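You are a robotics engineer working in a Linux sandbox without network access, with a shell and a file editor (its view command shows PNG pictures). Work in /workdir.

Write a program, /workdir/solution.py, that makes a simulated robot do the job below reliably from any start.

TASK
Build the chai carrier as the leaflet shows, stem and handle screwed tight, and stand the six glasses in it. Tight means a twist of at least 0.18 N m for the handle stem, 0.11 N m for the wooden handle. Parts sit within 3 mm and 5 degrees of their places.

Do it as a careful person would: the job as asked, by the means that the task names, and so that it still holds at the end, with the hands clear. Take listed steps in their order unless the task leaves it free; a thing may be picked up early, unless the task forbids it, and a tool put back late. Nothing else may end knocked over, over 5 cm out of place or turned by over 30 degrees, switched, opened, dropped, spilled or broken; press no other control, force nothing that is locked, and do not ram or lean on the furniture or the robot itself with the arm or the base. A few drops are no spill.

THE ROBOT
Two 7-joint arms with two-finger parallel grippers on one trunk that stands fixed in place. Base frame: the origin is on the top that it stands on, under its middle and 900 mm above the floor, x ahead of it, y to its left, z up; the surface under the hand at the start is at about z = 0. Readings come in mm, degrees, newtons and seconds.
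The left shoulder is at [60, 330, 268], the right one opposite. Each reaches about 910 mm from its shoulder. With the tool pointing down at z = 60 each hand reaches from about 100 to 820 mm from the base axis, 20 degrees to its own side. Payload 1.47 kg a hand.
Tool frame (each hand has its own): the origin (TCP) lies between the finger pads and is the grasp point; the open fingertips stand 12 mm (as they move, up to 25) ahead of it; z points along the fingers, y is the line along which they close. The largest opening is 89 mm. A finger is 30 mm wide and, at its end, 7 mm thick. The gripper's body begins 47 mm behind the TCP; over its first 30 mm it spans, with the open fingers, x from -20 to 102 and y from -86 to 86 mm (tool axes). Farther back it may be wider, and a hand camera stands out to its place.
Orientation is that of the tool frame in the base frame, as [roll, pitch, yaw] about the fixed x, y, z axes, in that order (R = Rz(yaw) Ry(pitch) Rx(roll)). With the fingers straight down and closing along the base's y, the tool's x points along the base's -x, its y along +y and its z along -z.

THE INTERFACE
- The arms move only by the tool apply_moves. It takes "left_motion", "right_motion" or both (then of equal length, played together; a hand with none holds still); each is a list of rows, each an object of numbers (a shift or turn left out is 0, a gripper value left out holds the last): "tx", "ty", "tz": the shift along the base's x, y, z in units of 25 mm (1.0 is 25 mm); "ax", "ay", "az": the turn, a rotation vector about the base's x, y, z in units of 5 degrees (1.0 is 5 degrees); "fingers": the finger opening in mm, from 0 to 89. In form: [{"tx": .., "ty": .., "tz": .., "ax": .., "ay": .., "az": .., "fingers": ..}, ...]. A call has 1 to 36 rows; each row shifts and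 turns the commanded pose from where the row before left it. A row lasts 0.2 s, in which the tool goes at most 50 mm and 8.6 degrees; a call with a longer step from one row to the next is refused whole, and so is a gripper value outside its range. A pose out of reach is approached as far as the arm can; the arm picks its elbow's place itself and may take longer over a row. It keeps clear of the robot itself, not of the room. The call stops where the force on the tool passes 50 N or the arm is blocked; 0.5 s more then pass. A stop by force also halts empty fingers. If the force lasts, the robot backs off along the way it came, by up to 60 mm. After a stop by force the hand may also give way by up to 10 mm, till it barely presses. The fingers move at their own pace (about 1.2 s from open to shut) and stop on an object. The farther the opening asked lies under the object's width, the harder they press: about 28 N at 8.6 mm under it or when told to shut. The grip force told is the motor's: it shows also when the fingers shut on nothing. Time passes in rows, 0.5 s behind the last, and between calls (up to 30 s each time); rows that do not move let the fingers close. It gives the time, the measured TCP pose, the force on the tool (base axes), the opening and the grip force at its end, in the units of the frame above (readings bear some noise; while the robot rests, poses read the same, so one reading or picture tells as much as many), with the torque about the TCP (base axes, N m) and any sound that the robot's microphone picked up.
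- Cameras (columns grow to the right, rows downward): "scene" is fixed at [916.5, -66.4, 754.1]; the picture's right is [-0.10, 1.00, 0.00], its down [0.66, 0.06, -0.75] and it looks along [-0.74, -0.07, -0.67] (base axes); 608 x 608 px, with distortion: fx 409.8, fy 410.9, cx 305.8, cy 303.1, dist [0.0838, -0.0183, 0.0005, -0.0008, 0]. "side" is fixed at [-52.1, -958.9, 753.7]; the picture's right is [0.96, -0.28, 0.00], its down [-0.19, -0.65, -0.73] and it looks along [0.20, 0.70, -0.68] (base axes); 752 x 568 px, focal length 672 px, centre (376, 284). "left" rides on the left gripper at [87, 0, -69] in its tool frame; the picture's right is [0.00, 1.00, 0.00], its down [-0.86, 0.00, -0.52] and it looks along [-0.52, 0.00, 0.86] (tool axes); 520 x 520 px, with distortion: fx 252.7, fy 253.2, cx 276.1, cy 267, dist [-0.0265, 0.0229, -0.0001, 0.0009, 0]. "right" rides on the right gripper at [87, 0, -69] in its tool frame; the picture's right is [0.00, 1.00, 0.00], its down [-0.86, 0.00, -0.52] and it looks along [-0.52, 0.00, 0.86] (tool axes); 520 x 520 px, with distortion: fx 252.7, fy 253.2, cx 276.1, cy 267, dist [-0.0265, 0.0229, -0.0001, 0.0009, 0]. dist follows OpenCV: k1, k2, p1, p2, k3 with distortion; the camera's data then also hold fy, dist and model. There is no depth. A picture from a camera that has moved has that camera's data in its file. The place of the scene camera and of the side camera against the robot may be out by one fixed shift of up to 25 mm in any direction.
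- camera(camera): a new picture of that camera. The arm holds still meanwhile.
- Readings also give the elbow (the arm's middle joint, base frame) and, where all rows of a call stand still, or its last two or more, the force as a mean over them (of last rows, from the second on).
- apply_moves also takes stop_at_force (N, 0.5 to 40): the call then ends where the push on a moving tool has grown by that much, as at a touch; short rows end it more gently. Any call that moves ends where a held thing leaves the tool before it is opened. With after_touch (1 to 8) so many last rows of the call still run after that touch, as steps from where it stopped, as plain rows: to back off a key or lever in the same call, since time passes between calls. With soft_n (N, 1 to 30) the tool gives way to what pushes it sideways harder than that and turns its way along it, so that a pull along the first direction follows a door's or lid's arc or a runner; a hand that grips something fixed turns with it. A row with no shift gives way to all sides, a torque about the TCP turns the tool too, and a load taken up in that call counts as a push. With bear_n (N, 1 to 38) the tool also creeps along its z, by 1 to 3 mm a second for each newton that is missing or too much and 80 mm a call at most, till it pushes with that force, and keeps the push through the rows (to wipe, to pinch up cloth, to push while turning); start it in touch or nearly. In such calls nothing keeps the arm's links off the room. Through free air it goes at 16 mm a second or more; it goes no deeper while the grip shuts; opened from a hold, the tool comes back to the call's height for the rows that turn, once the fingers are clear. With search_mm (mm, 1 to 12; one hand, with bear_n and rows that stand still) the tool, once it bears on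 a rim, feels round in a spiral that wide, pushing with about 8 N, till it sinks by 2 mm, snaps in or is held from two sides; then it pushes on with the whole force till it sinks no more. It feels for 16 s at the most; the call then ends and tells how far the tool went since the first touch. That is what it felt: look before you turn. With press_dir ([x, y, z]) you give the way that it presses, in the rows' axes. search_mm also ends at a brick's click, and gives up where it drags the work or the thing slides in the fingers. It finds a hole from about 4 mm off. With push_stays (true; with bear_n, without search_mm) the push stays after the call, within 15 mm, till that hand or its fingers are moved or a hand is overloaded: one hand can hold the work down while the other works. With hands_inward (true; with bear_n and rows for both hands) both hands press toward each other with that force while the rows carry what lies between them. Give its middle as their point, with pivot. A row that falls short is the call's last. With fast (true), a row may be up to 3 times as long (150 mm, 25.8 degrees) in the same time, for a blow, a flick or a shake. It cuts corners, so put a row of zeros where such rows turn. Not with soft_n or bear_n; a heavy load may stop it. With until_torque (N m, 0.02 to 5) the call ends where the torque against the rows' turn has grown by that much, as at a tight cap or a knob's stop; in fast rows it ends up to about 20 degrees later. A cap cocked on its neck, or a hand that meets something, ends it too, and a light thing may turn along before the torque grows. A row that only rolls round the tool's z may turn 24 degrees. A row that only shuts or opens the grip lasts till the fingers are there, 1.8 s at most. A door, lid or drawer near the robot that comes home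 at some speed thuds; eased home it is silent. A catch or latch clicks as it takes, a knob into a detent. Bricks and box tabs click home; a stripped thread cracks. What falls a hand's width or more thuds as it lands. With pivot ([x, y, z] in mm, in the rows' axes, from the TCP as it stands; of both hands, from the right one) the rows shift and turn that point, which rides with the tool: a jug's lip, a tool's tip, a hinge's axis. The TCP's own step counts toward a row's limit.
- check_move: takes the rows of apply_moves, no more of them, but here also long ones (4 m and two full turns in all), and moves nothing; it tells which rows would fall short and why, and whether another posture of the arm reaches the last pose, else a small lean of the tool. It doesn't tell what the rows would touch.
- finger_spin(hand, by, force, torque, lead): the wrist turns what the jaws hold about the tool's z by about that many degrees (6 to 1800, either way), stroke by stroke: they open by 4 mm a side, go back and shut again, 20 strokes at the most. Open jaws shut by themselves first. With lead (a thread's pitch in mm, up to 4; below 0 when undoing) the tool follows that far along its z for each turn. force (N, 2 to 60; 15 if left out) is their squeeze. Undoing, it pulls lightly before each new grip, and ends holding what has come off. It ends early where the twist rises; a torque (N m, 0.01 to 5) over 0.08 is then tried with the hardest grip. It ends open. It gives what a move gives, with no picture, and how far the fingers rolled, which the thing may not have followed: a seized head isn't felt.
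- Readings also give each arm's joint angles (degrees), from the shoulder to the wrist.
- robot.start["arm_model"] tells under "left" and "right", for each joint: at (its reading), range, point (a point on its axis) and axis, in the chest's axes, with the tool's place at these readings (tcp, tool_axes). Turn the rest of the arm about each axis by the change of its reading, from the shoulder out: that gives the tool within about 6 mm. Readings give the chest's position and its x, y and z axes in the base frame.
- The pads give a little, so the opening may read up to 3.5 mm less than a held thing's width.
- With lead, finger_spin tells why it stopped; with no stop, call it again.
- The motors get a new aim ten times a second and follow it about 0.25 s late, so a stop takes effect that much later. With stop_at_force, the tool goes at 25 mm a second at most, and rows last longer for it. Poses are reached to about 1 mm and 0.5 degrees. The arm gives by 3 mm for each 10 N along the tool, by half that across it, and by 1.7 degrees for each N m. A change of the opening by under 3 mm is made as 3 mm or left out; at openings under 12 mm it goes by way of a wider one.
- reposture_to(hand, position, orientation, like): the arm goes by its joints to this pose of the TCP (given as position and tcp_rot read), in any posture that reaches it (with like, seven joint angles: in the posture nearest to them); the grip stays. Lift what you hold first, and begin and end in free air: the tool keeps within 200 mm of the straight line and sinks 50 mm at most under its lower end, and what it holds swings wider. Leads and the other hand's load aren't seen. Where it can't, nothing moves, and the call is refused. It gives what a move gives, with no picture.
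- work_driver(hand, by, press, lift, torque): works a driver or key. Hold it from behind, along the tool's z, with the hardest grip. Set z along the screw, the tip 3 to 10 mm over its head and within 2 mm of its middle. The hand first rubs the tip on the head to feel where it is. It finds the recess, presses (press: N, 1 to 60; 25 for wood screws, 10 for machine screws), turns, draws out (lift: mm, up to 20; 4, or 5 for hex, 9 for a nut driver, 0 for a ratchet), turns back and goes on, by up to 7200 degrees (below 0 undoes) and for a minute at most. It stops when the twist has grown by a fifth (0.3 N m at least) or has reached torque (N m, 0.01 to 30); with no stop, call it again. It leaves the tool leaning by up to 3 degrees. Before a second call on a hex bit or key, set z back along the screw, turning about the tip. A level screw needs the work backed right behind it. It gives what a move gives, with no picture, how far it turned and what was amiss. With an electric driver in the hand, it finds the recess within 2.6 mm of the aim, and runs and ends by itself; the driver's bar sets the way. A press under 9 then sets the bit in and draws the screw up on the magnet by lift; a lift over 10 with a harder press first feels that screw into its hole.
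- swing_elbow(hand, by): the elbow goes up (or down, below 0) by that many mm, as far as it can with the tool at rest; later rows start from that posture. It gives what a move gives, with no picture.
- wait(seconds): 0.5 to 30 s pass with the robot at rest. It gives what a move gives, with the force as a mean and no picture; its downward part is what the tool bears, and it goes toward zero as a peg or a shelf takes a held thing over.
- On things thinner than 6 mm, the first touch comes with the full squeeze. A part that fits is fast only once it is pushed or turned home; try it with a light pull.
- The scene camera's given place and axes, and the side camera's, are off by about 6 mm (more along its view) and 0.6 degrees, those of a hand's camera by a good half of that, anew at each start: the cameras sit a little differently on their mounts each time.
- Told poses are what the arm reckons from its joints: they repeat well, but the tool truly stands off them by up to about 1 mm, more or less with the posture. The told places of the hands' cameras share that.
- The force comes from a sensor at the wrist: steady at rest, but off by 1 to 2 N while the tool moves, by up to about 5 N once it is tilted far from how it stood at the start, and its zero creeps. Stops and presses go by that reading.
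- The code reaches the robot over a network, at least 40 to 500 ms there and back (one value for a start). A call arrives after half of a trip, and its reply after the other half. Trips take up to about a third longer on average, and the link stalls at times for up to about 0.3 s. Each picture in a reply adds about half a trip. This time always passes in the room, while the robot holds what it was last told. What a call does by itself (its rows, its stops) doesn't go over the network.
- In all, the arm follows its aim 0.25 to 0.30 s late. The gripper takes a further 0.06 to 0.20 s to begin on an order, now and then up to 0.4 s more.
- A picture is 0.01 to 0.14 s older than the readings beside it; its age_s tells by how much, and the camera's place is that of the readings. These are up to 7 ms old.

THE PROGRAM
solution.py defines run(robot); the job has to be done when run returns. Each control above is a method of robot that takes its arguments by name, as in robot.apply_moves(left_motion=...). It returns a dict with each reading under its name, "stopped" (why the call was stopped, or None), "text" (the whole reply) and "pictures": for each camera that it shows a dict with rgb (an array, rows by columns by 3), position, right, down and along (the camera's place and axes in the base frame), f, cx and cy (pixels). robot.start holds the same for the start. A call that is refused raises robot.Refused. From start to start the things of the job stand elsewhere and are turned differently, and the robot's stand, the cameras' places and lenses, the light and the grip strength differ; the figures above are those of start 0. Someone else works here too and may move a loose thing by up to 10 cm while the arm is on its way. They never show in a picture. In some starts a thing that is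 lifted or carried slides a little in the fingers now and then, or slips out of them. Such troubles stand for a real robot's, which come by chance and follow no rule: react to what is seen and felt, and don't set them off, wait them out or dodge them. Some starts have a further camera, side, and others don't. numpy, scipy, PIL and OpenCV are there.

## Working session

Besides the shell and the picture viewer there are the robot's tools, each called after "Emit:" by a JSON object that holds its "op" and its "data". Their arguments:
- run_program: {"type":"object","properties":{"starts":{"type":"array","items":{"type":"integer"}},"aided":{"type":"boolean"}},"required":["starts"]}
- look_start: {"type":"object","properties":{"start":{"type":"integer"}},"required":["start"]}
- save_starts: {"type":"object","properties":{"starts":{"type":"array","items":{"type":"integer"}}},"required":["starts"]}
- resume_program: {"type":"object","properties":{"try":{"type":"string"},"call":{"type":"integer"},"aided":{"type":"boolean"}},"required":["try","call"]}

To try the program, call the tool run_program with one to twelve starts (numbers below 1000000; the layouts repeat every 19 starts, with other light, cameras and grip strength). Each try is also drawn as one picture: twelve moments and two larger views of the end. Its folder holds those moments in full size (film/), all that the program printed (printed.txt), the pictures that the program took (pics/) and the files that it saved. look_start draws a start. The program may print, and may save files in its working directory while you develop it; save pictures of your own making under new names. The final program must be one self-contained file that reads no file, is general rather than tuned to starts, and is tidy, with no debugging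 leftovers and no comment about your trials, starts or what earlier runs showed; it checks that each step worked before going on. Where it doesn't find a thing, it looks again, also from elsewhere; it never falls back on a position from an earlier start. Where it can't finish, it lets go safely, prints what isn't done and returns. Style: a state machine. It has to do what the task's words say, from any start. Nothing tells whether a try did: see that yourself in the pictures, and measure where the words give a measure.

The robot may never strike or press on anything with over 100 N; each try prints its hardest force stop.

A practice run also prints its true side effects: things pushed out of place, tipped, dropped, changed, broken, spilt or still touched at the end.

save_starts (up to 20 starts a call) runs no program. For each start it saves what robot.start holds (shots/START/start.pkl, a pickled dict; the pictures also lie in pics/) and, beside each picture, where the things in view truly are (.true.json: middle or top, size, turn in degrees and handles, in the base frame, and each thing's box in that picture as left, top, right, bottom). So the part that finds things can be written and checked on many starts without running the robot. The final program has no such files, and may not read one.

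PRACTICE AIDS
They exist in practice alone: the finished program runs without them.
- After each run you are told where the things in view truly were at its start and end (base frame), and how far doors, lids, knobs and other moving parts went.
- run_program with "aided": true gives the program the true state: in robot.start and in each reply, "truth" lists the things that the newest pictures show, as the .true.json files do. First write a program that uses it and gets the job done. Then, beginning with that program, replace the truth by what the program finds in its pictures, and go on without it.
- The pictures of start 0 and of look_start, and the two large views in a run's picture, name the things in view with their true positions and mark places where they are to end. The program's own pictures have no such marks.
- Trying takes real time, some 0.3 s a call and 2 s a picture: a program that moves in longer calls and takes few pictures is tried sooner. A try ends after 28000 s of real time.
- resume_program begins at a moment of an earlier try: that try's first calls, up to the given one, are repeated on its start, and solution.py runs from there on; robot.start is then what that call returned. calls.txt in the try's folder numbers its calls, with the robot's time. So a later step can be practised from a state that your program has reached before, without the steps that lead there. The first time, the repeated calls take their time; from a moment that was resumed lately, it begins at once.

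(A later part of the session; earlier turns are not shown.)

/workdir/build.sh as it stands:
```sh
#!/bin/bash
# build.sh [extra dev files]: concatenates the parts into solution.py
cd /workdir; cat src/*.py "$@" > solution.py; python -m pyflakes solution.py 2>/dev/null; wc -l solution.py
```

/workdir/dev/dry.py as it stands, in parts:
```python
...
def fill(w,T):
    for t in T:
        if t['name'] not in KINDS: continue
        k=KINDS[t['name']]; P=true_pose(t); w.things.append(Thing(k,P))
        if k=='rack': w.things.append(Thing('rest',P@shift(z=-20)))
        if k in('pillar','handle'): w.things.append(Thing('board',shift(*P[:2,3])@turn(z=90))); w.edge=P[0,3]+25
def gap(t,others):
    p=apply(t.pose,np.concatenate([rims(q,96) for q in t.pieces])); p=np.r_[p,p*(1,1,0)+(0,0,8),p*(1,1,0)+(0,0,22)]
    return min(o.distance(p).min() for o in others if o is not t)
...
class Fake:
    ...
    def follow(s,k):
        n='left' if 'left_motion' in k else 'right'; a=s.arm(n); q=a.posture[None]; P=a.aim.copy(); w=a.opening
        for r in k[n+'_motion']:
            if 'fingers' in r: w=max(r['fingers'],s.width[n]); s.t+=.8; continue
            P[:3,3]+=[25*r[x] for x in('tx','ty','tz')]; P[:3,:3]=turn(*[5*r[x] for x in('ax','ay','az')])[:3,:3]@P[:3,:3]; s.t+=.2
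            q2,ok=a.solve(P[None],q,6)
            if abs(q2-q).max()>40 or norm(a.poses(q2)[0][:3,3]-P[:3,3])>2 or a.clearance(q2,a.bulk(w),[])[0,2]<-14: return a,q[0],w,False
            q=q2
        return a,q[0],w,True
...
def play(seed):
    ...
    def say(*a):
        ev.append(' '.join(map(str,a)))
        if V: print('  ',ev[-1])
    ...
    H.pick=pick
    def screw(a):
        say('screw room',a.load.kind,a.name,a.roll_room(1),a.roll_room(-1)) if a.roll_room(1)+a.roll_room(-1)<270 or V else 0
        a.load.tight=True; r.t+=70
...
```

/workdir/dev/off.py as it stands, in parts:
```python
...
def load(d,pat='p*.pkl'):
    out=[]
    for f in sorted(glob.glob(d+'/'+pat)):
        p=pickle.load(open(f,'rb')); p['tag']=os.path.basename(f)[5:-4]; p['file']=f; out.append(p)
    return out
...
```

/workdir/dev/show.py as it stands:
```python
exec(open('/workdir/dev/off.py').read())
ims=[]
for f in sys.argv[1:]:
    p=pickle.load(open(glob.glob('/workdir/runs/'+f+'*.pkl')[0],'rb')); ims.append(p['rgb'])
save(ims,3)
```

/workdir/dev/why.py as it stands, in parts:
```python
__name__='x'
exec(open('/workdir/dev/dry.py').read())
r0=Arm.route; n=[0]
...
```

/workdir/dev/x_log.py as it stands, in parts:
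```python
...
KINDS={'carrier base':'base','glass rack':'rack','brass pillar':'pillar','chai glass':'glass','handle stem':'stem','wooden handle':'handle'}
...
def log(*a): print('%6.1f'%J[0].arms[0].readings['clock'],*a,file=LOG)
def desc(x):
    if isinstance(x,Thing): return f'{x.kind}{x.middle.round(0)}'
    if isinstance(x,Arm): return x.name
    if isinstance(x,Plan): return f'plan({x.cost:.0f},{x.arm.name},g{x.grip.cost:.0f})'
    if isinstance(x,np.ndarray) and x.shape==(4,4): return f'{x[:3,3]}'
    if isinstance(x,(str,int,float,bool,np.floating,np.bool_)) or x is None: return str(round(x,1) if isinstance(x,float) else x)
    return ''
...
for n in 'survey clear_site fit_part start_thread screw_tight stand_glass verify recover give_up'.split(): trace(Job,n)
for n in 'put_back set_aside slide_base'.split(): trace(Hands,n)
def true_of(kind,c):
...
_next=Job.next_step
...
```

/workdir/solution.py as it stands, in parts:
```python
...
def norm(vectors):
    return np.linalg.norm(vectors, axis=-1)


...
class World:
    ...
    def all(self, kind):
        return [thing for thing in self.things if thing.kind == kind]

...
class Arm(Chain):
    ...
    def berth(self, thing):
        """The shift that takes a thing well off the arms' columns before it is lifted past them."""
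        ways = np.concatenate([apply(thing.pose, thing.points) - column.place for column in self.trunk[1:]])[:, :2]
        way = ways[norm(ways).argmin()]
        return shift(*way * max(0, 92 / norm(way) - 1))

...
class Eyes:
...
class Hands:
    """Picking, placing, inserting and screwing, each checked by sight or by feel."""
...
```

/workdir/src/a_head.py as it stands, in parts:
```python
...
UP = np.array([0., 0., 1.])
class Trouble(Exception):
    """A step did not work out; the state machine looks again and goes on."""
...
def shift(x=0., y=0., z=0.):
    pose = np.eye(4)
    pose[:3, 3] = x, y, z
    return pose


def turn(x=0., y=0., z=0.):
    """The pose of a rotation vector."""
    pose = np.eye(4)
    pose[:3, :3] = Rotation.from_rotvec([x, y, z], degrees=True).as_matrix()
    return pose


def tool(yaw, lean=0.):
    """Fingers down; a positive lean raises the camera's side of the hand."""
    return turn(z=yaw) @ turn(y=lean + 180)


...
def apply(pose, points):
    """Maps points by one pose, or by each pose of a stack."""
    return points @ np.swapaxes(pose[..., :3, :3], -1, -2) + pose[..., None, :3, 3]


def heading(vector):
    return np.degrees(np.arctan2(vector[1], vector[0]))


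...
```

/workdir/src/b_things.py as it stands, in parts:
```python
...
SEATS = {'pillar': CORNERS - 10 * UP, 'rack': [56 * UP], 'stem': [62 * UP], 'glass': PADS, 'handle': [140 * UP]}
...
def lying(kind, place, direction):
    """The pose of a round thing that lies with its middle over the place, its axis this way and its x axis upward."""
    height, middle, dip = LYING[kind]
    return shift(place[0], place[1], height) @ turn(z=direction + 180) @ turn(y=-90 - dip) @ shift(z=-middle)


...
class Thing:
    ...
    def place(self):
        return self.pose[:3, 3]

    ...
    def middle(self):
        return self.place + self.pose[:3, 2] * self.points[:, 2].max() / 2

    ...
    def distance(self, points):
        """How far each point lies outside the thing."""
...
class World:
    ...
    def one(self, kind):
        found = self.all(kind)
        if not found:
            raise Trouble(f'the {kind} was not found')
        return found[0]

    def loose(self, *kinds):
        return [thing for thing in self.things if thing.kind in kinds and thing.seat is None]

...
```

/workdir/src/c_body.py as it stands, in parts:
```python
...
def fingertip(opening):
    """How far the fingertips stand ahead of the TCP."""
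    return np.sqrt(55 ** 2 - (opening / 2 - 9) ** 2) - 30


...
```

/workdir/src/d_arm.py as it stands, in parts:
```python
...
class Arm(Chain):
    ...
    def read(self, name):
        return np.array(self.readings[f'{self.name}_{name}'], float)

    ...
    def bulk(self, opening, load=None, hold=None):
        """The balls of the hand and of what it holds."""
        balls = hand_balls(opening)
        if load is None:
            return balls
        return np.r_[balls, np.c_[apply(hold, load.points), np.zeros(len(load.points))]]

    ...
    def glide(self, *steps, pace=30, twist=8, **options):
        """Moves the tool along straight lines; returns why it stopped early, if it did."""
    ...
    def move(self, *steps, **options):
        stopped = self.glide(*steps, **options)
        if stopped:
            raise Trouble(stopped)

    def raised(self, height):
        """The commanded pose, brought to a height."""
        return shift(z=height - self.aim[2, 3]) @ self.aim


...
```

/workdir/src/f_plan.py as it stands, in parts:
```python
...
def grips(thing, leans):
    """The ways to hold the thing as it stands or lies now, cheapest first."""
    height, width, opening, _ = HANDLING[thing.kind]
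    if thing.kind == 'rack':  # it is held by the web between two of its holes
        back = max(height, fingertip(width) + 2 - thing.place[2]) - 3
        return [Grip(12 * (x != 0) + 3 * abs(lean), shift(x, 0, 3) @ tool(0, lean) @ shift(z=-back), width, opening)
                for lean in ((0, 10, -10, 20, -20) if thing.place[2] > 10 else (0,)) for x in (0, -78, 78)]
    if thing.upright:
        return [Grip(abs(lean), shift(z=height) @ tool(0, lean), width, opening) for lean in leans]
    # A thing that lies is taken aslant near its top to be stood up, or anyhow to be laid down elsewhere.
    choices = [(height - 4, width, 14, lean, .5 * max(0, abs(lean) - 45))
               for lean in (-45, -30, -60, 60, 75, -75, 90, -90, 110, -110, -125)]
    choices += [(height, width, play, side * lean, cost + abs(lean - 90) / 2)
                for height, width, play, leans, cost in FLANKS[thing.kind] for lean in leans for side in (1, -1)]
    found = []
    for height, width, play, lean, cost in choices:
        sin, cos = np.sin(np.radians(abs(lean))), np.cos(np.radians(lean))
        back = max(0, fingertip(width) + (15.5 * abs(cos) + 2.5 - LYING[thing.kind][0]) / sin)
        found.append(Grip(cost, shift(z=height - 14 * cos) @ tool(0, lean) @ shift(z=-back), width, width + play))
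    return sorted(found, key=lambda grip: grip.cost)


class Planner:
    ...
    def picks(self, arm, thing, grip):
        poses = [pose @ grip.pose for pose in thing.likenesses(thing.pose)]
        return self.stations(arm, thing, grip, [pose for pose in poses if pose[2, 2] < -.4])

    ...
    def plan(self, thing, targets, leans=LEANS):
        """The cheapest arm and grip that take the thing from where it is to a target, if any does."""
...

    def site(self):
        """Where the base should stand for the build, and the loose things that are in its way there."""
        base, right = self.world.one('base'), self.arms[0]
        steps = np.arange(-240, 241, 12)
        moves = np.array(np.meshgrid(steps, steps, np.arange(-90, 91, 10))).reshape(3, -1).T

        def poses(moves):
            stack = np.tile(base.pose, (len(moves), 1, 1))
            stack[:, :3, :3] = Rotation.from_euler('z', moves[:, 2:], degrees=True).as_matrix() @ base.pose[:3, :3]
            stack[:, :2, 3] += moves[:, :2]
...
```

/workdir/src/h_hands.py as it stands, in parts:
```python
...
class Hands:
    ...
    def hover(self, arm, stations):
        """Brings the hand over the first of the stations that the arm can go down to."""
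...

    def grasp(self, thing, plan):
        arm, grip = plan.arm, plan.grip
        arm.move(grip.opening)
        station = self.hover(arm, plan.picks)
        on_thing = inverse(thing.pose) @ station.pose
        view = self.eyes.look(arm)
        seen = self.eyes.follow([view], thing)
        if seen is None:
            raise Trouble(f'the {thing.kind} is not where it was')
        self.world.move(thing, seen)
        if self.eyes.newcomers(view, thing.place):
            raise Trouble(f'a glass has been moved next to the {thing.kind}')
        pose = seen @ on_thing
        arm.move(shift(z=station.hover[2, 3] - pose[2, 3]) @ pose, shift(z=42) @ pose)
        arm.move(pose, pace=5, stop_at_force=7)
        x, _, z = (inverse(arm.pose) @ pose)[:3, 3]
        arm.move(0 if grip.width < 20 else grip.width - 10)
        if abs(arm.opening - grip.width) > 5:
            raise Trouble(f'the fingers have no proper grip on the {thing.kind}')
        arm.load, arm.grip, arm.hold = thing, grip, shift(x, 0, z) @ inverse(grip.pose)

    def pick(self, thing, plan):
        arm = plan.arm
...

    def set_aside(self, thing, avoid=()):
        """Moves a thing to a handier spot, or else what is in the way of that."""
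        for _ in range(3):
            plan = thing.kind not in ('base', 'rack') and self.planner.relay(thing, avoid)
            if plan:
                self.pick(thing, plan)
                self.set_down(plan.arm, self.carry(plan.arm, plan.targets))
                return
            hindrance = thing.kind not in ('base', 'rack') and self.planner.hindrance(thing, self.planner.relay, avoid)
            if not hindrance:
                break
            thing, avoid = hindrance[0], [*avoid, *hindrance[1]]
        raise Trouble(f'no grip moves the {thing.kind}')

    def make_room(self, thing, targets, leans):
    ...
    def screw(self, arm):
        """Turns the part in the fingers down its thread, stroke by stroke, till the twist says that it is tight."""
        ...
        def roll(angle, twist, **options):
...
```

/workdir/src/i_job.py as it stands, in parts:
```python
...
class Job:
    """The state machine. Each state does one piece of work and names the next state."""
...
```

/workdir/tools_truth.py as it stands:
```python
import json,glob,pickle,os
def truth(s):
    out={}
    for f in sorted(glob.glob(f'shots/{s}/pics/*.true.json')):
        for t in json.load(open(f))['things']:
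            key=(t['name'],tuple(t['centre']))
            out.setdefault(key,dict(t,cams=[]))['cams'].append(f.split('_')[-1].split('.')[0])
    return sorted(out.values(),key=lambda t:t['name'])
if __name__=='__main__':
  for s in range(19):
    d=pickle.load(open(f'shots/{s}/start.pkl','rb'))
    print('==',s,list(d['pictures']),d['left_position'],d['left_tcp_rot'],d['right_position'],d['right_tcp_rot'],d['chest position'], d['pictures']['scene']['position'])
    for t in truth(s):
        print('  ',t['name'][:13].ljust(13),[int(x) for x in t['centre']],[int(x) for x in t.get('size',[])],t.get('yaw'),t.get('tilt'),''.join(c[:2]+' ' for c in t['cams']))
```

Emit:
{"op": "run_program", "data": {"starts": [1,12], "aided": true}}

```text
start 1: the program ran to its end; ended at 194 s after 130 calls; force stops 0; side effects: none; picture: runs/029_start1/film.png
truly, at the start (base frame, mm): carrier base middle [206.0, -33.0, 39.0], turned -173.0 degrees; glass rack middle [222.0, -336.0, 23.0], turned -91.0 degrees; brass pillar middle [429.0, -180.0, 36.0], turned 90.0 degrees; brass pillar middle [429.0, -220.0, 36.0], turned 90.0 degrees; brass pillar middle [429.0, -260.0, 36.0], turned 90.0 degrees; brass pillar middle [429.0, -300.0, 36.0], turned 90.0 degrees; chai glass middle [396.0, 75.0, 43.0], turned 90.0 degrees; chai glass middle [301.0, 186.0, 43.0], turned -166.0 degrees; chai glass middle [186.0, 291.0, 43.0], turned 4.0 degrees; chai glass middle [387.0, 257.0, 43.0], turned 81.0 degrees; chai glass middle [375.0, 359.0, 43.0], turned 23.0 degrees; chai glass middle [275.0, 308.0, 43.0], turned 96.0 degrees; handle stem middle [110.0, 147.0, 13.0], turned 11.0 degrees; wooden handle middle [429.0, -352.0, 32.0], turned 0.0 degrees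; leaflet middle [586.0, 226.0, 133.0], turned -85.0 degrees; watering can middle [650.0, -220.0, 105.0], turned 160.0 degrees
truly, at the end (base frame, mm): carrier base middle [206.0, -33.0, 39.0], turned -173.0 degrees; glass rack middle [228.0, -351.0, 23.0], turned -96.0 degrees; brass pillar middle [429.0, -180.0, 36.0], turned 90.0 degrees; brass pillar middle [429.0, -220.0, 36.0], turned 90.0 degrees; brass pillar middle [429.0, -260.0, 36.0], turned 90.0 degrees; brass pillar middle [429.0, -300.0, 36.0], turned 90.0 degrees; chai glass middle [397.0, 74.0, 43.0], turned 91.0 degrees; chai glass middle [301.0, 187.0, 43.0], turned -165.0 degrees; chai glass middle [186.0, 291.0, 43.0], turned 4.0 degrees; chai glass middle [387.0, 257.0, 43.0], turned 80.0 degrees; chai glass middle [374.0, 360.0, 43.0], turned 24.0 degrees; chai glass middle [275.0, 308.0, 43.0], turned 96.0 degrees; handle stem middle [110.0, 147.0, 13.0], turned 11.0 degrees; wooden handle middle [429.0, -352.0, 32.0], turned 0.0 degrees; parts board middle [429.0, -270.0, 12.0], turned -90.0 degrees; watering can middle [650.0, -220.0, 105.0], turned 160.0 degrees

start 12: the program ran to its end; ended at 234 s after 147 calls; force stops 0; side effects: none; picture: runs/029_start12/film.png
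truly, at the start (base frame, mm): carrier base middle [274.0, -200.0, 39.0], turned -90.0 degrees; glass rack middle [267.0, -524.0, 23.0], turned -79.0 degrees; brass pillar middle [429.0, -380.0, 36.0], turned 90.0 degrees; brass pillar middle [429.0, -420.0, 36.0], turned 90.0 degrees; brass pillar middle [429.0, -460.0, 36.0], turned 90.0 degrees; brass pillar middle [429.0, -500.0, 36.0], turned 90.0 degrees; chai glass middle [313.0, 267.0, 43.0], turned -5.0 degrees; chai glass middle [80.0, -85.0, 43.0], turned -47.0 degrees; chai glass middle [224.0, 102.0, 43.0], turned -76.0 degrees; chai glass middle [422.0, -269.0, 43.0], turned 34.0 degrees; chai glass middle [355.0, 33.0, 43.0], turned -130.0 degrees; chai glass middle [141.0, 61.0, 43.0], turned -80.0 degrees; handle stem middle [148.0, -223.0, 13.0], turned -125.0 degrees; wooden handle middle [429.0, -552.0, 32.0], turned 0.0 degrees; leaflet middle [592.0, -51.0, 133.0], turned -89.0 degrees; parts board middle [429.0, -470.0, 12.0], turned -90.0 degrees
truly, at the end (base frame, mm): carrier base middle [274.0, -200.0, 39.0], turned -90.0 degrees; glass rack middle [265.0, -522.0, 23.0], turned -79.0 degrees; brass pillar middle [429.0, -380.0, 36.0], turned 90.0 degrees; brass pillar middle [429.0, -420.0, 36.0], turned 90.0 degrees; brass pillar middle [429.0, -460.0, 36.0], turned 90.0 degrees; brass pillar middle [429.0, -500.0, 36.0], turned 90.0 degrees; chai glass middle [253.0, 301.0, 25.0], turned 48.0 degrees; chai glass middle [80.0, -85.0, 43.0], turned -47.0 degrees; chai glass middle [224.0, 102.0, 43.0], turned -76.0 degrees; chai glass middle [422.0, -268.0, 43.0], turned 37.0 degrees; chai glass middle [405.0, 79.0, 25.0], turned -74.0 degrees; chai glass middle [140.0, 62.0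, 43.0], turned -78.0 degrees; handle stem middle [148.0, -223.0, 13.0], turned -125.0 degrees; wooden handle middle [430.0, -552.0, 32.0], turned 0.0 degrees; leaflet middle [592.0, -51.0, 133.0], turned -89.0 degrees
truly, parts that move: spray bottle trigger turns from 0 (shut) to 20 (open) degrees: -0 at the start, -0 to -0 on the way, -0 at the end
```

```bash
cd /workdir; grep -h "FALL\|failed\|parts" runs/029_start*/log.txt | cut -c1-330
```

```text
  49.8   parts True base[206. -35.  39.] rack[ 221. -337.   23.] handle[ 428. -353.   32.] stem[110. 146.  13.]_ pillar[ 428. -180.   36.] pillar[ 429. -221.   36.] pillar[ 429. -261.   36.] pillar[ 428. -301.   36.] glass[186. 292.  42.] glass[275. 309.  42.] glass[387. 257.  42.] glass[396.  74.  42.] glass[301. 187.  42.] gla
  77.3 FALL glass h 33 from [395.4  75.2  42.5] to (array([397.,  74.,  43.]), 91.0, 0)
  94.8 FALL glass h 80 from [300.9 186.3  42.5] to (array([301., 187.,  43.]), -165.0, 0)
 112.1 FALL glass h 57 from [374.7 359.7  42.5] to (array([374., 360.,  43.]), 24.0, 0)
 130.3 FALL glass h 39 from [386.9 256.8  42.5] to (array([387., 257.,  43.]), 80.0, 0)
 154.4 FALL rack h 94 from [ 221.3 -336.4   23. ] to (array([ 228., -351.,   23.]), -96.0, 0)
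 193.9   parts True base[205. -34.  39.] rack[ 227. -352.   23.] handle[ 428. -353.   32.] stem[110. 148.  13.]_ pillar[ 428. -181.   36.] pillar[ 428. -262.   36.] pillar[ 428. -302.   36.] pillar[ 428. -221.   36.] glass[386. 257.  42.] glass[397.  74.  42.] glass[276. 309.  42.] glass[186. 292.  42.] glass[301. 187.  42.] gla
  59.5   parts True base[ 273. -200.   39.] rack[ 266. -524.   23.] handle[ 428. -552.   32.] stem[ 147. -223.   13.]_ pillar[ 428. -500.   36.] pillar[ 428. -460.   36.] pillar[ 430. -380.   36.] pillar[ 429. -421.   36.] glass[225. 103.  42.] glass[356.  35.  42.] glass[315. 268.  42.] glass[142.  61.  42.] glass[ 78. -84.  42
  81.2 FALL handle h 69 from [ 427.4 -552.2   32. ] to (array([ 430., -552.,   32.]), 0.0, 0)
 104.3 FALL glass h 67 from [312.3 267.5  42.5] to (array([253., 301.,  25.]), 48.0, 85)
 124.4 FALL glass h 29 from [139.6  61.2  42.5] to (array([140.,  62.,  43.]), -78.0, 0)
 142.5 FALL glass h 96 from [ 420.9 -268.9   42.5] to (array([ 422., -268.,   43.]), 37.0, 0)
 170.9 FALL glass h 82 from [355.9  33.8  42.5] to (array([405.,  79.,  25.]), -74.0, 85)
 194.1 FALL rack h 28 from [ 266.3 -524.1   23. ] to (array([ 265., -522.,   23.]), -79.0, 0)
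 233.5   parts True base[ 273. -200.   39.] rack[ 264. -522.   23.] handle[ 428. -552.   32.] stem[ 147. -224.   13.]_ pillar[ 428. -380.   36.] pillar[ 428. -420.   36.] pillar[ 428. -500.   36.] pillar[ 428. -460.   36.] glass[254. 302.  24.]_ glass[406.  80.  24.]_ glass[ 422. -268.   42.] glass[225. 102.  42.] glass[140.  62
```

```bash
cd /workdir; python - <<'E'
import json,glob
for s in (0,1,2,4,17):
    seen={}
    for f in glob.glob(f'shots/{s}/pics/*.true.json'):
        d=json.load(open(f)); d=d if isinstance(d,list) else d.get('things',d)
        for t in d:
            if not any(k in t['name'] for k in('glass','pillar','carrier','handle')): seen[t['name']]={k:t[k] for k in t if k in('centre','size','yaw','tilt','top')}
    print(s); [print('  ',k,v) for k,v in seen.items()]
E
```

```text
0
   parts board {'centre': [429.0, -470.0, 12.0], 'size': [230.0, 50.0, 23.0], 'yaw': -90.0, 'tilt': 0}
   leaflet {'centre': [591.0, -21.0, 133.0], 'size': [420.0, 193.0, 265.0], 'yaw': -91.0, 'tilt': 0}
1
   leaflet {'centre': [586.0, 226.0, 133.0], 'size': [420.0, 193.0, 265.0], 'yaw': -85.0, 'tilt': 0}
   watering can {'centre': [650.0, -220.0, 105.0], 'size': [329.0, 108.0, 209.0], 'yaw': 160.0, 'tilt': 0}
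2
   leaflet {'centre': [540.0, -106.0, 133.0], 'size': [420.0, 193.0, 265.0], 'yaw': -82.0, 'tilt': 0}
   watering can {'centre': [600.0, -470.0, 105.0], 'size': [329.0, 108.0, 209.0], 'yaw': 160.0, 'tilt': 0}
4
   leaflet {'centre': [604.0, 50.0, 133.0], 'size': [420.0, 193.0, 265.0], 'yaw': -89.0, 'tilt': 0}
   parts board {'centre': [429.0, -370.0, 12.0], 'size': [230.0, 50.0, 23.0], 'yaw': -90.0, 'tilt': 0}
17
   leaflet {'centre': [529.0, -69.0, 133.0], 'size': [420.0, 193.0, 265.0], 'yaw': -90.0, 'tilt': 0}
   plate rest {'centre': [144.0, -587.0, 10.0], 'size': [90.0, 180.0, 20.0], 'yaw': -60.0, 'tilt': 0}
```

View /workdir/start0/pics/000_side.png

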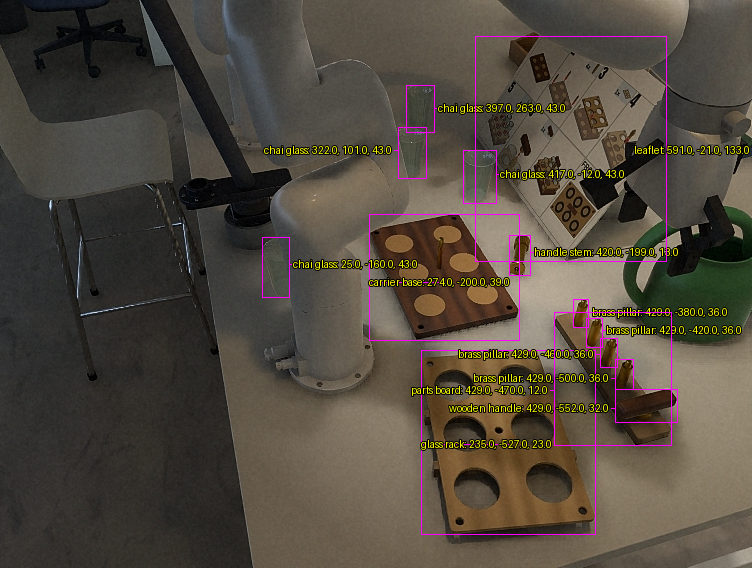

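```bash
cd /workdir; python - <<'E'
def sub(f,a,b):
    s=open(f).read(); assert s.count(a)==1,(f,a,s.count(a)); open(f,'w').write(s.replace(a,b))
sub('src/f_plan.py','''    def site(self):
''','''    def roll(self, thing):
        """The arm and stations that put closed fingertips on a lying thing, and the way to roll it into the open."""
        others = [other for other in self.world.things if other is not thing] + self.arms[0].trunk

        def crowding(way):
            spine = np.linspace(thing.place, 2 * thing.middle - thing.place, 5) + 25 * way
            gaps = [other.distance(spine) for other in others] + [self.world.edge + 40 - spine[:, 0]]
            return (np.maximum(np.min(gaps, 0), 1) ** -2).sum()

        way = min((side * thing.pose[:3, 1] for side in (1, -1)), key=crowding)
        top = thing.middle + (fingertip(0) - thing.distance(thing.middle)) * UP
        poses = [shift(*top + lead * way) @ tool(heading(way) + flip) for lead in (-11, -4, 3, 9) for flip in (0, 180)]
        plans = [(arm, arm.stations(poses, 15 * (np.arange(8) // 2), arm.bulk(0), [thing], 180)) for arm in self.arms]
        plans = sorted((plan for plan in plans if plan[1]), key=lambda plan: plan[1][0].cost)
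        if not plans:
            raise Trouble(f'no finger reaches the {thing.kind}')
        return *plans[0], way

    def site(self):
''')
sub('src/h_hands.py','''    def grasp(self, thing, plan):
        arm, grip = plan.arm, plan.grip
        arm.move(grip.opening)
        station = self.hover(arm, plan.picks)
''','''    def approach(self, arm, thing, stations):
        """Looks at a thing from above a station and comes down near it; returns the station's pose as now seen."""
        station = self.hover(arm, stations)
''')
sub('src/h_hands.py','''shift(z=42) @ pose)
        arm.move(pose, pace=5, stop_at_force=7)
''','''shift(z=42) @ pose)
        return pose

    def grasp(self, thing, plan):
        arm, grip = plan.arm, plan.grip
        arm.move(grip.opening)
        pose = self.approach(arm, thing, plan.picks)
        arm.move(pose, pace=5, stop_at_force=7)
''')
sub('src/h_hands.py','''    def set_aside(self, thing, avoid=()):
        """Moves a thing to a handier spot, or else what is in the way of that."""
''','''    def roll_out(self, thing):
        """Rolls a lying thing a little way into the open, under the closed fingertips."""
        arm, stations, way = self.planner.roll(thing)
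        arm.move(0)
        pose = self.approach(arm, thing, stations)
        step = way * (13 - (pose[:3, 3] - thing.middle) @ way)
        arm.glide(shift(z=-8) @ pose, pace=3, stop_at_force=3)
        arm.move(shift(z=-1) @ arm.aim)
        arm.glide(shift(*2 * step) @ arm.aim, pace=4, stop_at_force=12)
        arm.move(arm.raised(180), pace=15)
        thing.pose = shift(*step) @ thing.pose

    def set_aside(self, thing, avoid=()):
        """Moves a thing to a handier spot, or else what is in the way of that."""
''')
sub('src/h_hands.py','''        raise Trouble(f'no grip moves the {thing.kind}')
''','''        if thing.upright:
            raise Trouble(f'no grip moves the {thing.kind}')
        self.roll_out(thing)
''')
s=open('dev/dry.py').read()
s=s.replace("    def screw(a):","    r0=H.roll_out\n    def roll_out(t): r0(t); say('roll',d(t))\n    H.roll_out=roll_out\n    def screw(a):")
s=s.replace("if 'fingers' in r: w=max(r['fingers'],s.width[n])","if 'fingers' in r: w=max(r['fingers'],s.width[n])")
open('dev/dry.py','w').write(s)
E
export OMP_NUM_THREADS=1 OPENBLAS_NUM_THREADS=1; (F=glass timeout 550 python dev/dry.py 2 10 11 17 19:33 > /tmp/d1.txt 2>&1 &) ; F=pillar timeout 550 python dev/dry.py 4 7 10 13 16 > /tmp/d2.txt 2>&1; F=glass timeout 400 python dev/dry.py 33:46 >> /tmp/d2.txt 2>&1;  sleep 20; sed 's/.*\(DROP\)/\1/' /tmp/d1.txt /tmp/d2.txt | grep "DROP\|FAIL\|Error" | cut -c1-220
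```

```text
DROP glass[ 424. -299.]_ ['dropped', 'no finger reaches the glass', 'no finger reaches the glass', 'no finger reaches the glass', 'no finger reaches the glass'] Not done: pillar (4), rack (1), stem (1), glass (6), handle
DROP glass[ 129. -269.]_ ['dropped', 'no finger reaches the glass', 'no finger reaches the glass', 'no finger reaches the glass', 'no finger reaches the glass'] Not done: glass (1), handle (1), tightening the handle
DROP glass[ 474. -119.]_; roll glass[ 471. -116.]_; roll glass[ 463. -110.]_; roll glass[ 449. -100.]_; put glass[350. 120.]_; put glass[215. 135.] ['dropped'] 
DROP glass[341. -55.]_; roll glass[326. -36.]_; put glass[185. 120.] ['dropped'] 
DROP glass[ 456. -251.]_; roll glass[ 448. -273.]_; put glass[245. 165.] ['dropped'] 
DROP glass[ 110. -226.]_ ['dropped', 'no finger reaches the glass', 'no finger reaches the glass', 'no finger reaches the glass', 'no finger reaches the glass'] Not done: glass (1), handle (1), tightening the handle
DROP glass[ 86. 128.]_; put glass[230. 135.] ['dropped'] 
DROP glass[376. -17.]_; put glass[305. 210.]_; put glass[410. -45.]; put handle[275. 225.] ['dropped'] 
DROP glass[169. 200.]_; put glass[275. 210.]_; put glass[245. 165.] ['dropped'] 
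DROP glass[198. 226.]_; put glass[260. 180.]; put handle[260. 180.] ['dropped'] 
DROP glass[209. 115.]_; put glass[140.  75.] ['dropped'] 
DROP glass[ 137. -191.]_ ['dropped', 'no finger reaches the glass', 'no finger reaches the glass', 'no finger reaches the glass', 'no finger reaches the glass'] Not done: glass (1), handle (1), tightening the handle
DROP glass[ 444. -173.]_; roll glass[ 435. -177.]_; roll glass[ 456. -167.]_; roll glass[ 447. -171.]_; grasp glass[ 447. -171.]_ left cost 171 grip 38 ; put glass[245.  90.]_; put glass[290. 120.] ['dropped'] 
DROP glass[192.  -1.]_; put glass[185. 120.] ['dropped'] 
DROP glass[343.   6.]_; put glass[230. 135.]_; put glass[290. 105.] ['dropped'] 
DROP glass[220. 118.]_; put glass[305. 165.]_; put glass[380.  90.] ['dropped'] 
DROP pillar[ 474. -381.]_ ['dropped', 'no finger reaches the pillar', 'no finger reaches the pillar', 'no finger reaches the pillar', 'no finger reaches the pillar'] Not done: pillar (1), rack (1), stem (1), glass (6), h
DROP pillar[ 370. -496.]_; roll pillar[ 379. -492.]_; put pillar[410. 270.]_ ['dropped'] 
DROP pillar[ 178. -281.]_ ['dropped', 'no finger reaches the pillar', 'no finger reaches the pillar', 'no finger reaches the pillar', 'no finger reaches the pillar'] Not done: pillar (1), rack (1), stem (1), glass (6), h
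DROP pillar[ 474. -375.]_ ['dropped', 'no finger reaches the pillar', 'no finger reaches the pillar', 'no finger reaches the pillar', 'no finger reaches the pillar'] Not done: pillar (1), rack (1), stem (1), glass (6), h
DROP pillar[ 474. -327.]_ ['dropped', 'no finger reaches the pillar', 'no finger reaches the pillar', 'no finger reaches the pillar', 'no finger reaches the pillar'] Not done: pillar (1), rack (1), stem (1), glass (6), h
DROP glass[438. -88.]_; put glass[260. 165.]_; put glass[305. 150.] ['dropped'] 
DROP glass[349. 139.]_; put glass[230. 135.] ['the right hand cannot get there', 'the right hand cannot get there', 'dropped'] 
DROP glass[389. -30.]_; put glass[410.  15.] ['dropped'] 
DROP glass[136. -52.]_; put glass[155.  45.] ['dropped'] 
DROP glass[  79. -110.]_; grasp glass[  79. -110.]_ right cost 135 grip 32 ; put glass[365. 105.]_; put glass[215.  90.] ['dropped'] 
DROP glass[274. 184.]_; put glass[305. 135.] ['dropped'] 
DROP glass[  68. -215.]_; put glass[245. 195.]; put handle[305. 210.] ['dropped', 'the arm fell short'] 
DROP glass[  44. -185.]_; put glass[155.  60.] ['dropped'] 
DROP glass[129.  71.]_; grasp glass[129.  71.]_ right cost 164 grip 30 ; put glass[ 320. -195.]_; put glass[125. -90.]; put handle[125. -90.] ['dropped'] 
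DROP glass[  19. -181.]_; grasp glass[  19. -181.]_ right cost 150 grip 0 ; put glass[260. 150.]_; put glass[260. 180.] ['dropped'] 
DROP glass[  69. -142.]_ ['dropped', 'no finger reaches the glass', 'no finger reaches the glass', 'no finger reaches the glass', 'no finger reaches the glass'] Not done: glass (1), handle (1), tightening the handle
DROP glass[ 387. -101.]_; put glass[395.  45.]_; put glass[305. 135.] ['dropped'] 
DROP glass[240.   8.]_; put glass[245. 150.] ['dropped'] 
```

```bash
cd /workdir; cat > dev/tip.py <<'E'
# tipped glasses next to the finished carrier: can the planner get them?
__name__='x'
exec(open('/workdir/dev/dry.py').read())
def scene(n):
    r=Fake(n); j=r.job=Job(r); w=j.world; fill(w,truth(n)); pose,_=j.planner.site(); b=w.one('base'); b.pose=pose
    origins=[g.place.copy() for g in w.loose('glass')]
    w.things=[t for t in w.things if t.kind not in('glass','pillar','rack','stem')]
    for k in('pillar','rack','stem','glass'):
        for p in list(SEATS[k])[:5]:
            t=Thing(k,pose@shift(*p)); t.seat=shift(*p); t.tight=True; w.things.append(t)
    for a in j.arms: a.readings[a.name+'_joint angles']=a.PARK
    return j,w,origins
def tipped(w,trunk,o,rng):
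    g=Thing('glass',np.eye(4))
    def ok(P):
        g.pose=P; return gap(g,w.things+trunk)>1 and apply(P,g.points)[:,0].max()<w.edge+42
    for _ in range(50):
        a=rng.uniform(0,360); P=lying('glass',o+rng.uniform(55,75)*turn(z=a)[:3,0],a)
        if ok(P): break
    else: return None
    apex=P[:3,3]-189*P[:3,2]; apex[2]=0; total=rng.normal()*14
    for s in np.linspace(0,total,15):
        Q=shift(*apex)@turn(z=s)@shift(*-apex)@P
        if not ok(Q): break
        last=Q
    g.pose=last; return g
res=[]
for n in range(*map(int,sys.argv[1].split(':'))):
    j,w,origins=scene(n); rng=np.random.default_rng(n); out=[]
    for o in list(origins)*int(os.environ.get('N',2)):
        g=tipped(w,j.arms[0].trunk,o,rng)
        if g is None: continue
        w.things.append(g); m=g.middle[:2].round(); hd=heading(g.pose[:,2]); r='many'
        for k in range(5):
            if any(j.planner.picks(a,g,gr) for gr in grips(g,()) for a in j.arms): r=k; break
            try: arm,st,way=j.planner.roll(g)
            except Trouble: r='X'; break
            g.pose=shift(*way*min(22,13-(st[0].pose[:3,3]-g.middle)@way))@g.pose
        w.things.remove(g); res.append(r)
        if r!=0: out.append(f'{r}{m}h{hd:.0f}')
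    print(n,w.one('base').place[:2],' '.join(out),flush=True)
print({k:res.count(k) for k in set(res)})
E
export OMP_NUM_THREADS=1 OPENBLAS_NUM_THREADS=1; (N=3 timeout 550 python dev/tip.py 0:10 > /tmp/d1.txt 2>&1 &) ; time N=3 timeout 550 python dev/tip.py 10:19 > /tmp/d2.txt 2>&1; sleep 15; cat /tmp/d1.txt /tmp/d2.txt | cut -c1-220
```

```text
0 [ 274. -200.] X[  15. -227.]h-122 1[  62. -100.]h52
1 [218. -33.] X[117. 249.]h-125
2 [ 308. -238.] X[ -17. -254.]h-164
3 [274.   0.] 1[65. 79.]h131 1[137. -18.]h-52
4 [200. -84.] 2[308.  44.]h-71 2[216.  80.]h-175
5 [220. -56.] 1[135.  86.]h-167
6 [ 264. -110.] X[ 66. 230.]h173 1[180.  73.]h19
7 [ 304. -204.] 1[101.  45.]h111 4[ 68. -44.]h-138
8 [ 274. -185.] 2[ 394. -163.]h95 1[458. 180.]h80 2[ 391. -282.]h-98 1[454. 156.]h-97 1[ 444. -288.]h-94 1[386. -70.]h-45
9 [ 294. -251.] 1[95. 67.]h-70 1[ 229. -140.]h177 X[ 75. 221.]h159 1[368. -95.]h18
{0: 154, 1: 13, 2: 4, 4: 1, 'X': 5}
10 [ 305. -239.] 1[ 47. -92.]h52 many[77. 51.]h-91 X[-24. -64.]h148
11 [ 286. -195.] many[46. 68.]h130
12 [ 274. -200.] 2[163. -67.]h48 2[ 398. -208.]h98 2[ 404. -205.]h78
13 [210. -91.] 1[ 431. -234.]h-24 X[ 37. 249.]h158 1[ 367. -114.]h100
14 [276. -99.] 2[337.  65.]h-176 many[ 421. -190.]h-93 3[254.  63.]h-2 many[157.  26.]h-83 2[396. -69.]h90
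15 [ 255. -114.] 1[87. 71.]h-64 2[462.  37.]h98
16 [ 274. -100.] 1[174.  24.]h-143 X[ 50. 239.]h-166 4[180.  27.]h-116 1[ 409. -151.]h-97 1[138. -89.]h57 1[ 399. -150.]h-104
17 [ 314. -244.] X[ 119. -250.]h-57 2[294. -62.]h-174 2[293. -74.]h-162
18 [ 255. -117.] X[127. 290.]h57 1[175.  44.]h3
{0: 134, 1: 9, 2: 8, 3: 1, 4: 1, 'X': 5, 'many': 4}
real	0m31.868s
user	0m31.385s
sys	0m0.155s
```

```bash
cd /workdir; cat > dev/x_drop.py <<'E'
# ---- fault injection: lets things fall early in their lift
_pick=Hands.pick; DROPS={}
def _p(s,thing,plan):
    a=plan.arm
    if not DROPS:
        rng=DROPS['rng']=np.random.default_rng(int(abs(a.robot.start['left_position'][0]*977+a.robot.start['left_position'][1]*131+a.robot.start['right_position'][0]*53)))
        DROPS.update(glass=sorted(rng.choice(6,2,replace=False)),handle=[0]*(rng.random()<.6),stem=[0]*(rng.random()<.4),rack=[0]*(rng.random()<.3),pillar=[int(rng.integers(4))]*(rng.random()<.35),n={})
    rng=DROPS['rng']; k=thing.kind; n=DROPS['n'].get(k,0)
    if thing.upright: DROPS['n'][k]=n+1
    if not thing.upright or n not in DROPS[k]: return _pick(s,thing,plan)
    s.grasp(thing,plan); thing.seat=None; clear=a.berth(thing)@a.aim; h=rng.uniform(35,70)
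    a.move(shift(z=3)@a.aim,shift(z=4)@clear,shift(z=20)@clear,pace=6); a.move(shift(z=h-20)@a.aim)
    v=turn(z=rng.uniform(0,360))[:3,0]*{'glass':20,'handle':12,'stem':8,'rack':4,'pillar':6}[k]; p=a.aim[:3,3]; before=a.aim
    a.glide(shift(*p)@turn(*v)@shift(*-p)@a.aim); log('DROP',desc(thing),'h %.0f'%h); a.load=None; a.glide(a.grip.opening); a.glide(shift(z=60)@before)
    raise Trouble('injected drop')
Hands.pick=_p
Job.MOST_TROUBLES=10
def _n(s):
    if s.arms[0].readings['clock']>2400: s.troubles+=['dev time limit']*19
    return _next(s)
Job.next_step=_n
_fp=Eyes.find_parts
def _f(s,views):
    r=_fp(s,views); T={}
    for f in range(N[0]-len(views),N[0]):
        try:
            for t in pickle.load(open(f'p{f:03d}_sweep.pkl','rb'))['truth'] or []:
                if t['name'] in KINDS: T[t['name'],tuple(t['centre'])]=t
        except OSError: pass
    for t in T.values():
        k=KINDS[t['name']]; m=[x for x in s.world.all(k)]; d=min([norm(x.middle-t['centre']) for x in m]+[999])
        if d>4.5 or 4<t['tilt']<83 or t['tilt']>93 or k in('handle','rack') and t['tilt']>3: log('  ODD',k,t['centre'],'yaw',t['yaw'],'tilt',t['tilt'],'miss %.0f'%d,'pic',N[0]-1)
    return r
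Eyes.find_parts=_f
E
sed -i "s/for n in 'put_back set_aside slide_base'/for n in 'put_back set_aside slide_base roll_out'/" dev/x_log.py; sed -i 's/set_aside\\|/set_aside\\|roll_out\\|DROP\\|ODD\\|/' dev/tr.sh; cat dev/tr.sh | cut -c1-250; ./build.sh dev/x_log.py dev/x_drop.py; python -c "
import re;s=open('/workdir/solution.py').read();compile(s,'x','exec')"
```

```text
#!/bin/bash
# tr.sh RUN: the events of each start
for d in $(ls -d /workdir/runs/$1_* | sort -V); do echo "== $(basename $d)"; grep "TROUBLE\|NEWCOMER\|EVENT\|END\|ORACLE\|SLID\|PECKS\|MISSED\|screwed\|set_aside\|roll_out\|DROP\|ODD\|slide_base\|put_back\|parts False" $d/log.txt | cut -c1-${2:-150};
1735 solution.py
```

Emit:
{"op": "run_program", "data": {"starts": [115,107], "aided": true}}

```text
start 115: the program ran to its end; ended at 702 s after 404 calls; force stops 0; side effects: none; picture: runs/030_start115/film.png
truly, at the start (base frame, mm): carrier base middle [206.0, -33.0, 39.0], turned -173.0 degrees; glass rack middle [222.0, -336.0, 23.0], turned -91.0 degrees; brass pillar middle [429.0, -180.0, 36.0], turned 90.0 degrees; brass pillar middle [429.0, -220.0, 36.0], turned 90.0 degrees; brass pillar middle [429.0, -260.0, 36.0], turned 90.0 degrees; brass pillar middle [429.0, -300.0, 36.0], turned 90.0 degrees; chai glass middle [396.0, 75.0, 43.0], turned 90.0 degrees; chai glass middle [301.0, 186.0, 43.0], turned -166.0 degrees; chai glass middle [186.0, 291.0, 43.0], turned 4.0 degrees; chai glass middle [387.0, 257.0, 43.0], turned 81.0 degrees; chai glass middle [375.0, 359.0, 43.0], turned 23.0 degrees; chai glass middle [275.0, 308.0, 43.0], turned 96.0 degrees; handle stem middle [110.0, 147.0, 13.0], turned 11.0 degrees; wooden handle middle [429.0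, -352.0, 32.0], turned 0.0 degrees; leaflet middle [586.0, 226.0, 133.0], turned -85.0 degrees; watering can middle [650.0, -220.0, 105.0], turned 160.0 degrees
truly, at the end (base frame, mm): carrier base middle [219.0, -34.0, 39.0], turned 178.0 degrees; glass rack middle [222.0, -336.0, 23.0], turned -91.0 degrees; brass pillar middle [527.0, -165.0, 7.0], turned -5.0 degrees; brass pillar middle [335.0, -109.0, 36.0], turned 106.0 degrees; brass pillar middle [339.0, 35.0, 36.0], turned 31.0 degrees; brass pillar middle [102.0, 42.0, 36.0], turned 3.0 degrees; chai glass middle [396.0, 75.0, 43.0], turned 90.0 degrees; chai glass middle [301.0, 186.0, 43.0], turned -166.0 degrees; chai glass middle [186.0, 291.0, 43.0], turned 4.0 degrees; chai glass middle [387.0, 257.0, 43.0], turned 81.0 degrees; chai glass middle [375.0, 359.0, 43.0], turned 23.0 degrees; chai glass middle [275.0, 308.0, 43.0], turned 96.0 degrees; handle stem middle [410.0, -74.0, 45.0], turned -118.0 degrees; wooden handle middle [429.0, -352.0, 32.0], turned 0.0 degrees; parts board middle [429.0, -270.0, 12.0], turned -90.0 degrees; watering can middle [650.0, -220.0, 105.0], turned 160.0 degrees
truly, parts that move: spray bottle trigger turns from 0 (shut) to 20 (open) degrees: -0 at the start, -0 to -0 on the way, -0 at the end
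Not done: pillar (1), rack (1), stem (1), glass (6), handle (1), tightening the stem, tightening the handle
Last troubles: no finger reaches the pillar; no finger reaches the pillar; no finger reaches the pillar
troubles 11

start 107: the program ran to its end; ended at 995 s after 613 calls; force stops 0; side effects: none; picture: runs/030_start107/film.png
truly, at the start (base frame, mm): carrier base middle [274.0, -200.0, 39.0], turned -90.0 degrees; glass rack middle [267.0, -524.0, 23.0], turned -79.0 degrees; brass pillar middle [429.0, -380.0, 36.0], turned 90.0 degrees; brass pillar middle [429.0, -420.0, 36.0], turned 90.0 degrees; brass pillar middle [429.0, -460.0, 36.0], turned 90.0 degrees; brass pillar middle [429.0, -500.0, 36.0], turned 90.0 degrees; chai glass middle [313.0, 267.0, 43.0], turned -5.0 degrees; chai glass middle [80.0, -85.0, 43.0], turned -47.0 degrees; chai glass middle [224.0, 102.0, 43.0], turned -76.0 degrees; chai glass middle [422.0, -269.0, 43.0], turned 34.0 degrees; chai glass middle [355.0, 33.0, 43.0], turned -130.0 degrees; chai glass middle [141.0, 61.0, 43.0], turned -80.0 degrees; handle stem middle [148.0, -223.0, 13.0], turned -125.0 degrees; wooden handle middle [429.0, -552.0, 32.0], turned 0.0 degrees; leaflet middle [592.0, -51.0, 133.0], turned -89.0 degrees; spray bottle trigger middle [767.0, -94.0, 225.0], turned to -0.0 degrees (shut 0.0, open 20.0)
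truly, at the end (base frame, mm): carrier base middle [275.0, -199.0, 39.0], turned -90.0 degrees; glass rack middle [275.0, -200.0, 59.0], turned 90.0 degrees; brass pillar middle [347.0, -318.0, 36.0], turned 157.0 degrees; brass pillar middle [347.0, -82.0, 36.0], turned -175.0 degrees; brass pillar middle [204.0, -81.0, 36.0], turned 170.0 degrees; brass pillar middle [203.0, -317.0, 36.0], turned -161.0 degrees; chai glass middle [233.0, -120.0, 59.0], turned 36.0 degrees; chai glass middle [321.0, -276.0, 59.0], turned 31.0 degrees; chai glass middle [322.0, -122.0, 59.0], turned -105.0 degrees; chai glass middle [320.0, -199.0, 59.0], turned 54.0 degrees; chai glass middle [231.0, -278.0, 59.0], turned -38.0 degrees; chai glass middle [234.0, -200.0, 59.0], turned 133.0 degrees; handle stem middle [275.0, -199.0, 107.0], turned -136.0 degrees; wooden handle middle [275.0, -199.0, 156.0], turned 88.0 degrees; plate rest middle [267.0, -524.0, 10.0], turned -79.0 degrees
truly, parts that move: spray bottle trigger turns from 0 (shut) to 20 (open) degrees: -0 at the start, -0 to -0 on the way, -0 at the end
The chai carrier is built and the six glasses stand in it.
troubles 3
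```

```bash
cd /workdir; dev/tr.sh 030 130 | awk '!s[substr($0,8)]++' | head -50; grep "parts" runs/030_start115/log.txt | sed -n 2p | grep -o "pillar[^g]*" | cut -c1-200; ls runs/030_start115/*sweep.pkl | sed -n 7,12p
```

```text
== 030_start107
  62.1 set_aside stem[ 148. -224.   13.]
  94.0 set_aside stem[410. -90.  13.]
 314.0   PECKS [0.  1.2]
 410.3   screwed stem turned 1454 yaw 172 -> 158 T [-0.06, 0.06, 0.25] z 130.8
 423.6 TROUBLE in grasp : the fingers have no proper grip on the glass
 506.2 DROP glass[ 82. -86.  42.] h 66
 508.5 TROUBLE in stand_glass : injected drop
 563.5 DROP glass[357.  34.  42.] h 67
 682.9 set_aside glass[168. -24.  24.]
 735.7 set_aside glass[291.  -7.  24.]
 764.4 set_aside glass[290. 105.  24.]
 801.1   lowered 2.8 SLID [-0.1 -0. ] F [-0.1 -0.3 -0.6]
 872.7   PECKS [-0.9  0.7]
 954.4   screwed handle turned 1439 yaw -8 -> -7 T [-0.04, 0.09, 0.15] z 169.5
 995.1 END troubles 3 real 1432 cpu 40
   refusals: 6
== 030_start115
  64.8 slide_base [217.5 -32.9   0. ]
  98.3 set_aside stem[111. 147.  13.]
 128.9   lowered 3.0 SLID [0.1 0.1] F [ 0.  -0.1  0. ]
 145.9   EVENT apply_moves stopped in row 4 (left hand): the held thing left the tool; the commanded pose is now the measured one 
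 145.9 TROUBLE in fit_part : stopped in row 4 (left hand): the held thing left the tool; the commanded pose is now the measured on
 257.0   PECKS [ 0.6 -1.1]
 297.2 set_aside pillar[ 528. -166.    7.]
 297.2 roll_out pillar[ 528. -166.    7.]
 297.2 TROUBLE in roll_out : no finger reaches the pillar
 343.6 set_aside pillar[ 529. -166.    7.]
 343.6 roll_out pillar[ 529. -166.    7.]
 387.9 set_aside pillar[ 529. -167.    7.]
 387.9 roll_out pillar[ 529. -167.    7.]
 475.1 set_aside pillar[ 528. -167.    7.]
 475.1 roll_out pillar[ 528. -167.    7.]
 701.5 END troubles 11 real 774 cpu 64
   refusals: 15
pillar[ 429. -300.   36.] pillar[ 429. -260.   36.] pillar[ 429. -220.   36.] pillar[ 528. -166.    7.]_ 
runs/030_start115/p016_sweep.pkl
runs/030_start115/p017_sweep.pkl
runs/030_start115/p018_sweep.pkl
runs/030_start115/p019_sweep.pkl
runs/030_start115/p020_sweep.pkl
runs/030_start115/p021_sweep.pkl
```

```bash
cd /workdir; awk '$1>131 && $1<147' runs/030_start115/log.txt | cut -c1-200; awk '$1>140 && $1<147' runs/030_start115/moves.txt | sed 's/ q \[[^]]*\]//' | cut -c1-160; awk '$1>412 && $1<424' runs/030_start107/log.txt | cut -c1-200;  grep parts runs/030_start107/log.txt | sed -n 2p | grep -o "glass.*"; python dev/show.py 030_start115/p019 030_start115/p020 030_start115/p021 > /dev/null
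```

```text
 132.2 clear_site
 132.2 fit_part
 132.2 grasp pillar[ 430. -180.   36.] plan(27,left,g0)
 136.9   picture 15 grasp
 136.9   follow pillar[ 430. -180.   36.] moved [ 0.4 -0.4] true-est [-1.3  0.7  0. ] yaw 90.0 est -10.6 tilt 0 score 0.74 seen 1.00
 142.7   grasped w 14.0 hold [-0.3  0.  48.8] F [0.  0.7 0.2] q [ 52.8  42.5   1.6  85.   -1.3  52.7 -60.7]
 145.9   EVENT apply_moves stopped in row 4 (left hand): the held thing left the tool; the commanded pose is now the measured one [] [ 430.2 -180.4  177.7]
 145.9 TROUBLE in fit_part : stopped in row 4 (left hand): the held thing left the tool; the commanded pose is now the measured one
 145.9 recover
 141.4 apply_moves left 9 {'stop_at_force': 7} [ 430.3 -181.    54.8] w 28.1 F [0.3 0.2 0.3] T [-0.02, 0.05, 0.0]  
 142.7 apply_moves left 1 {} [ 430.1 -180.8   54.7] w 14.0 F [0.  0.7 0.2] T [-0.06, 0.08, 0.0]  
 144.4 apply_moves left 5 {} [ 430.1 -180.1   74.5] w 14.0 F [ 0.2  0.4 -0.6] T [-0.06, 0.05, -0.01]  
 145.9 apply_moves left 4 {} [ 430.2 -180.4  177.7] w 0.0 F [ 0.4  0.2 -0.4] T [-0.02, 0.06, 0.0] stopped in row 4 (left hand): the held thing left the tool; th
 413.1 stand_glass
 413.1 grasp glass[ 423. -270.   42.] plan(18,right,g0)
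 418.0   picture 34 grasp
 418.0   follow glass[ 423. -270.   42.] moved [1.2 0.4] true-est [-1.8  0.4  0.5] yaw 34.0 est -13.9 tilt 0 score 0.35 seen 1.00
 423.6 TROUBLE in grasp : the fingers have no proper grip on the glass
 423.6 recover
glass[ 440. -183.   42.] glass[224. 102.  42.] glass[314. 267.  42.] glass[141.  62.  42.] glass[ 80. -85.  42.] glass[354.  32.  42.]
```

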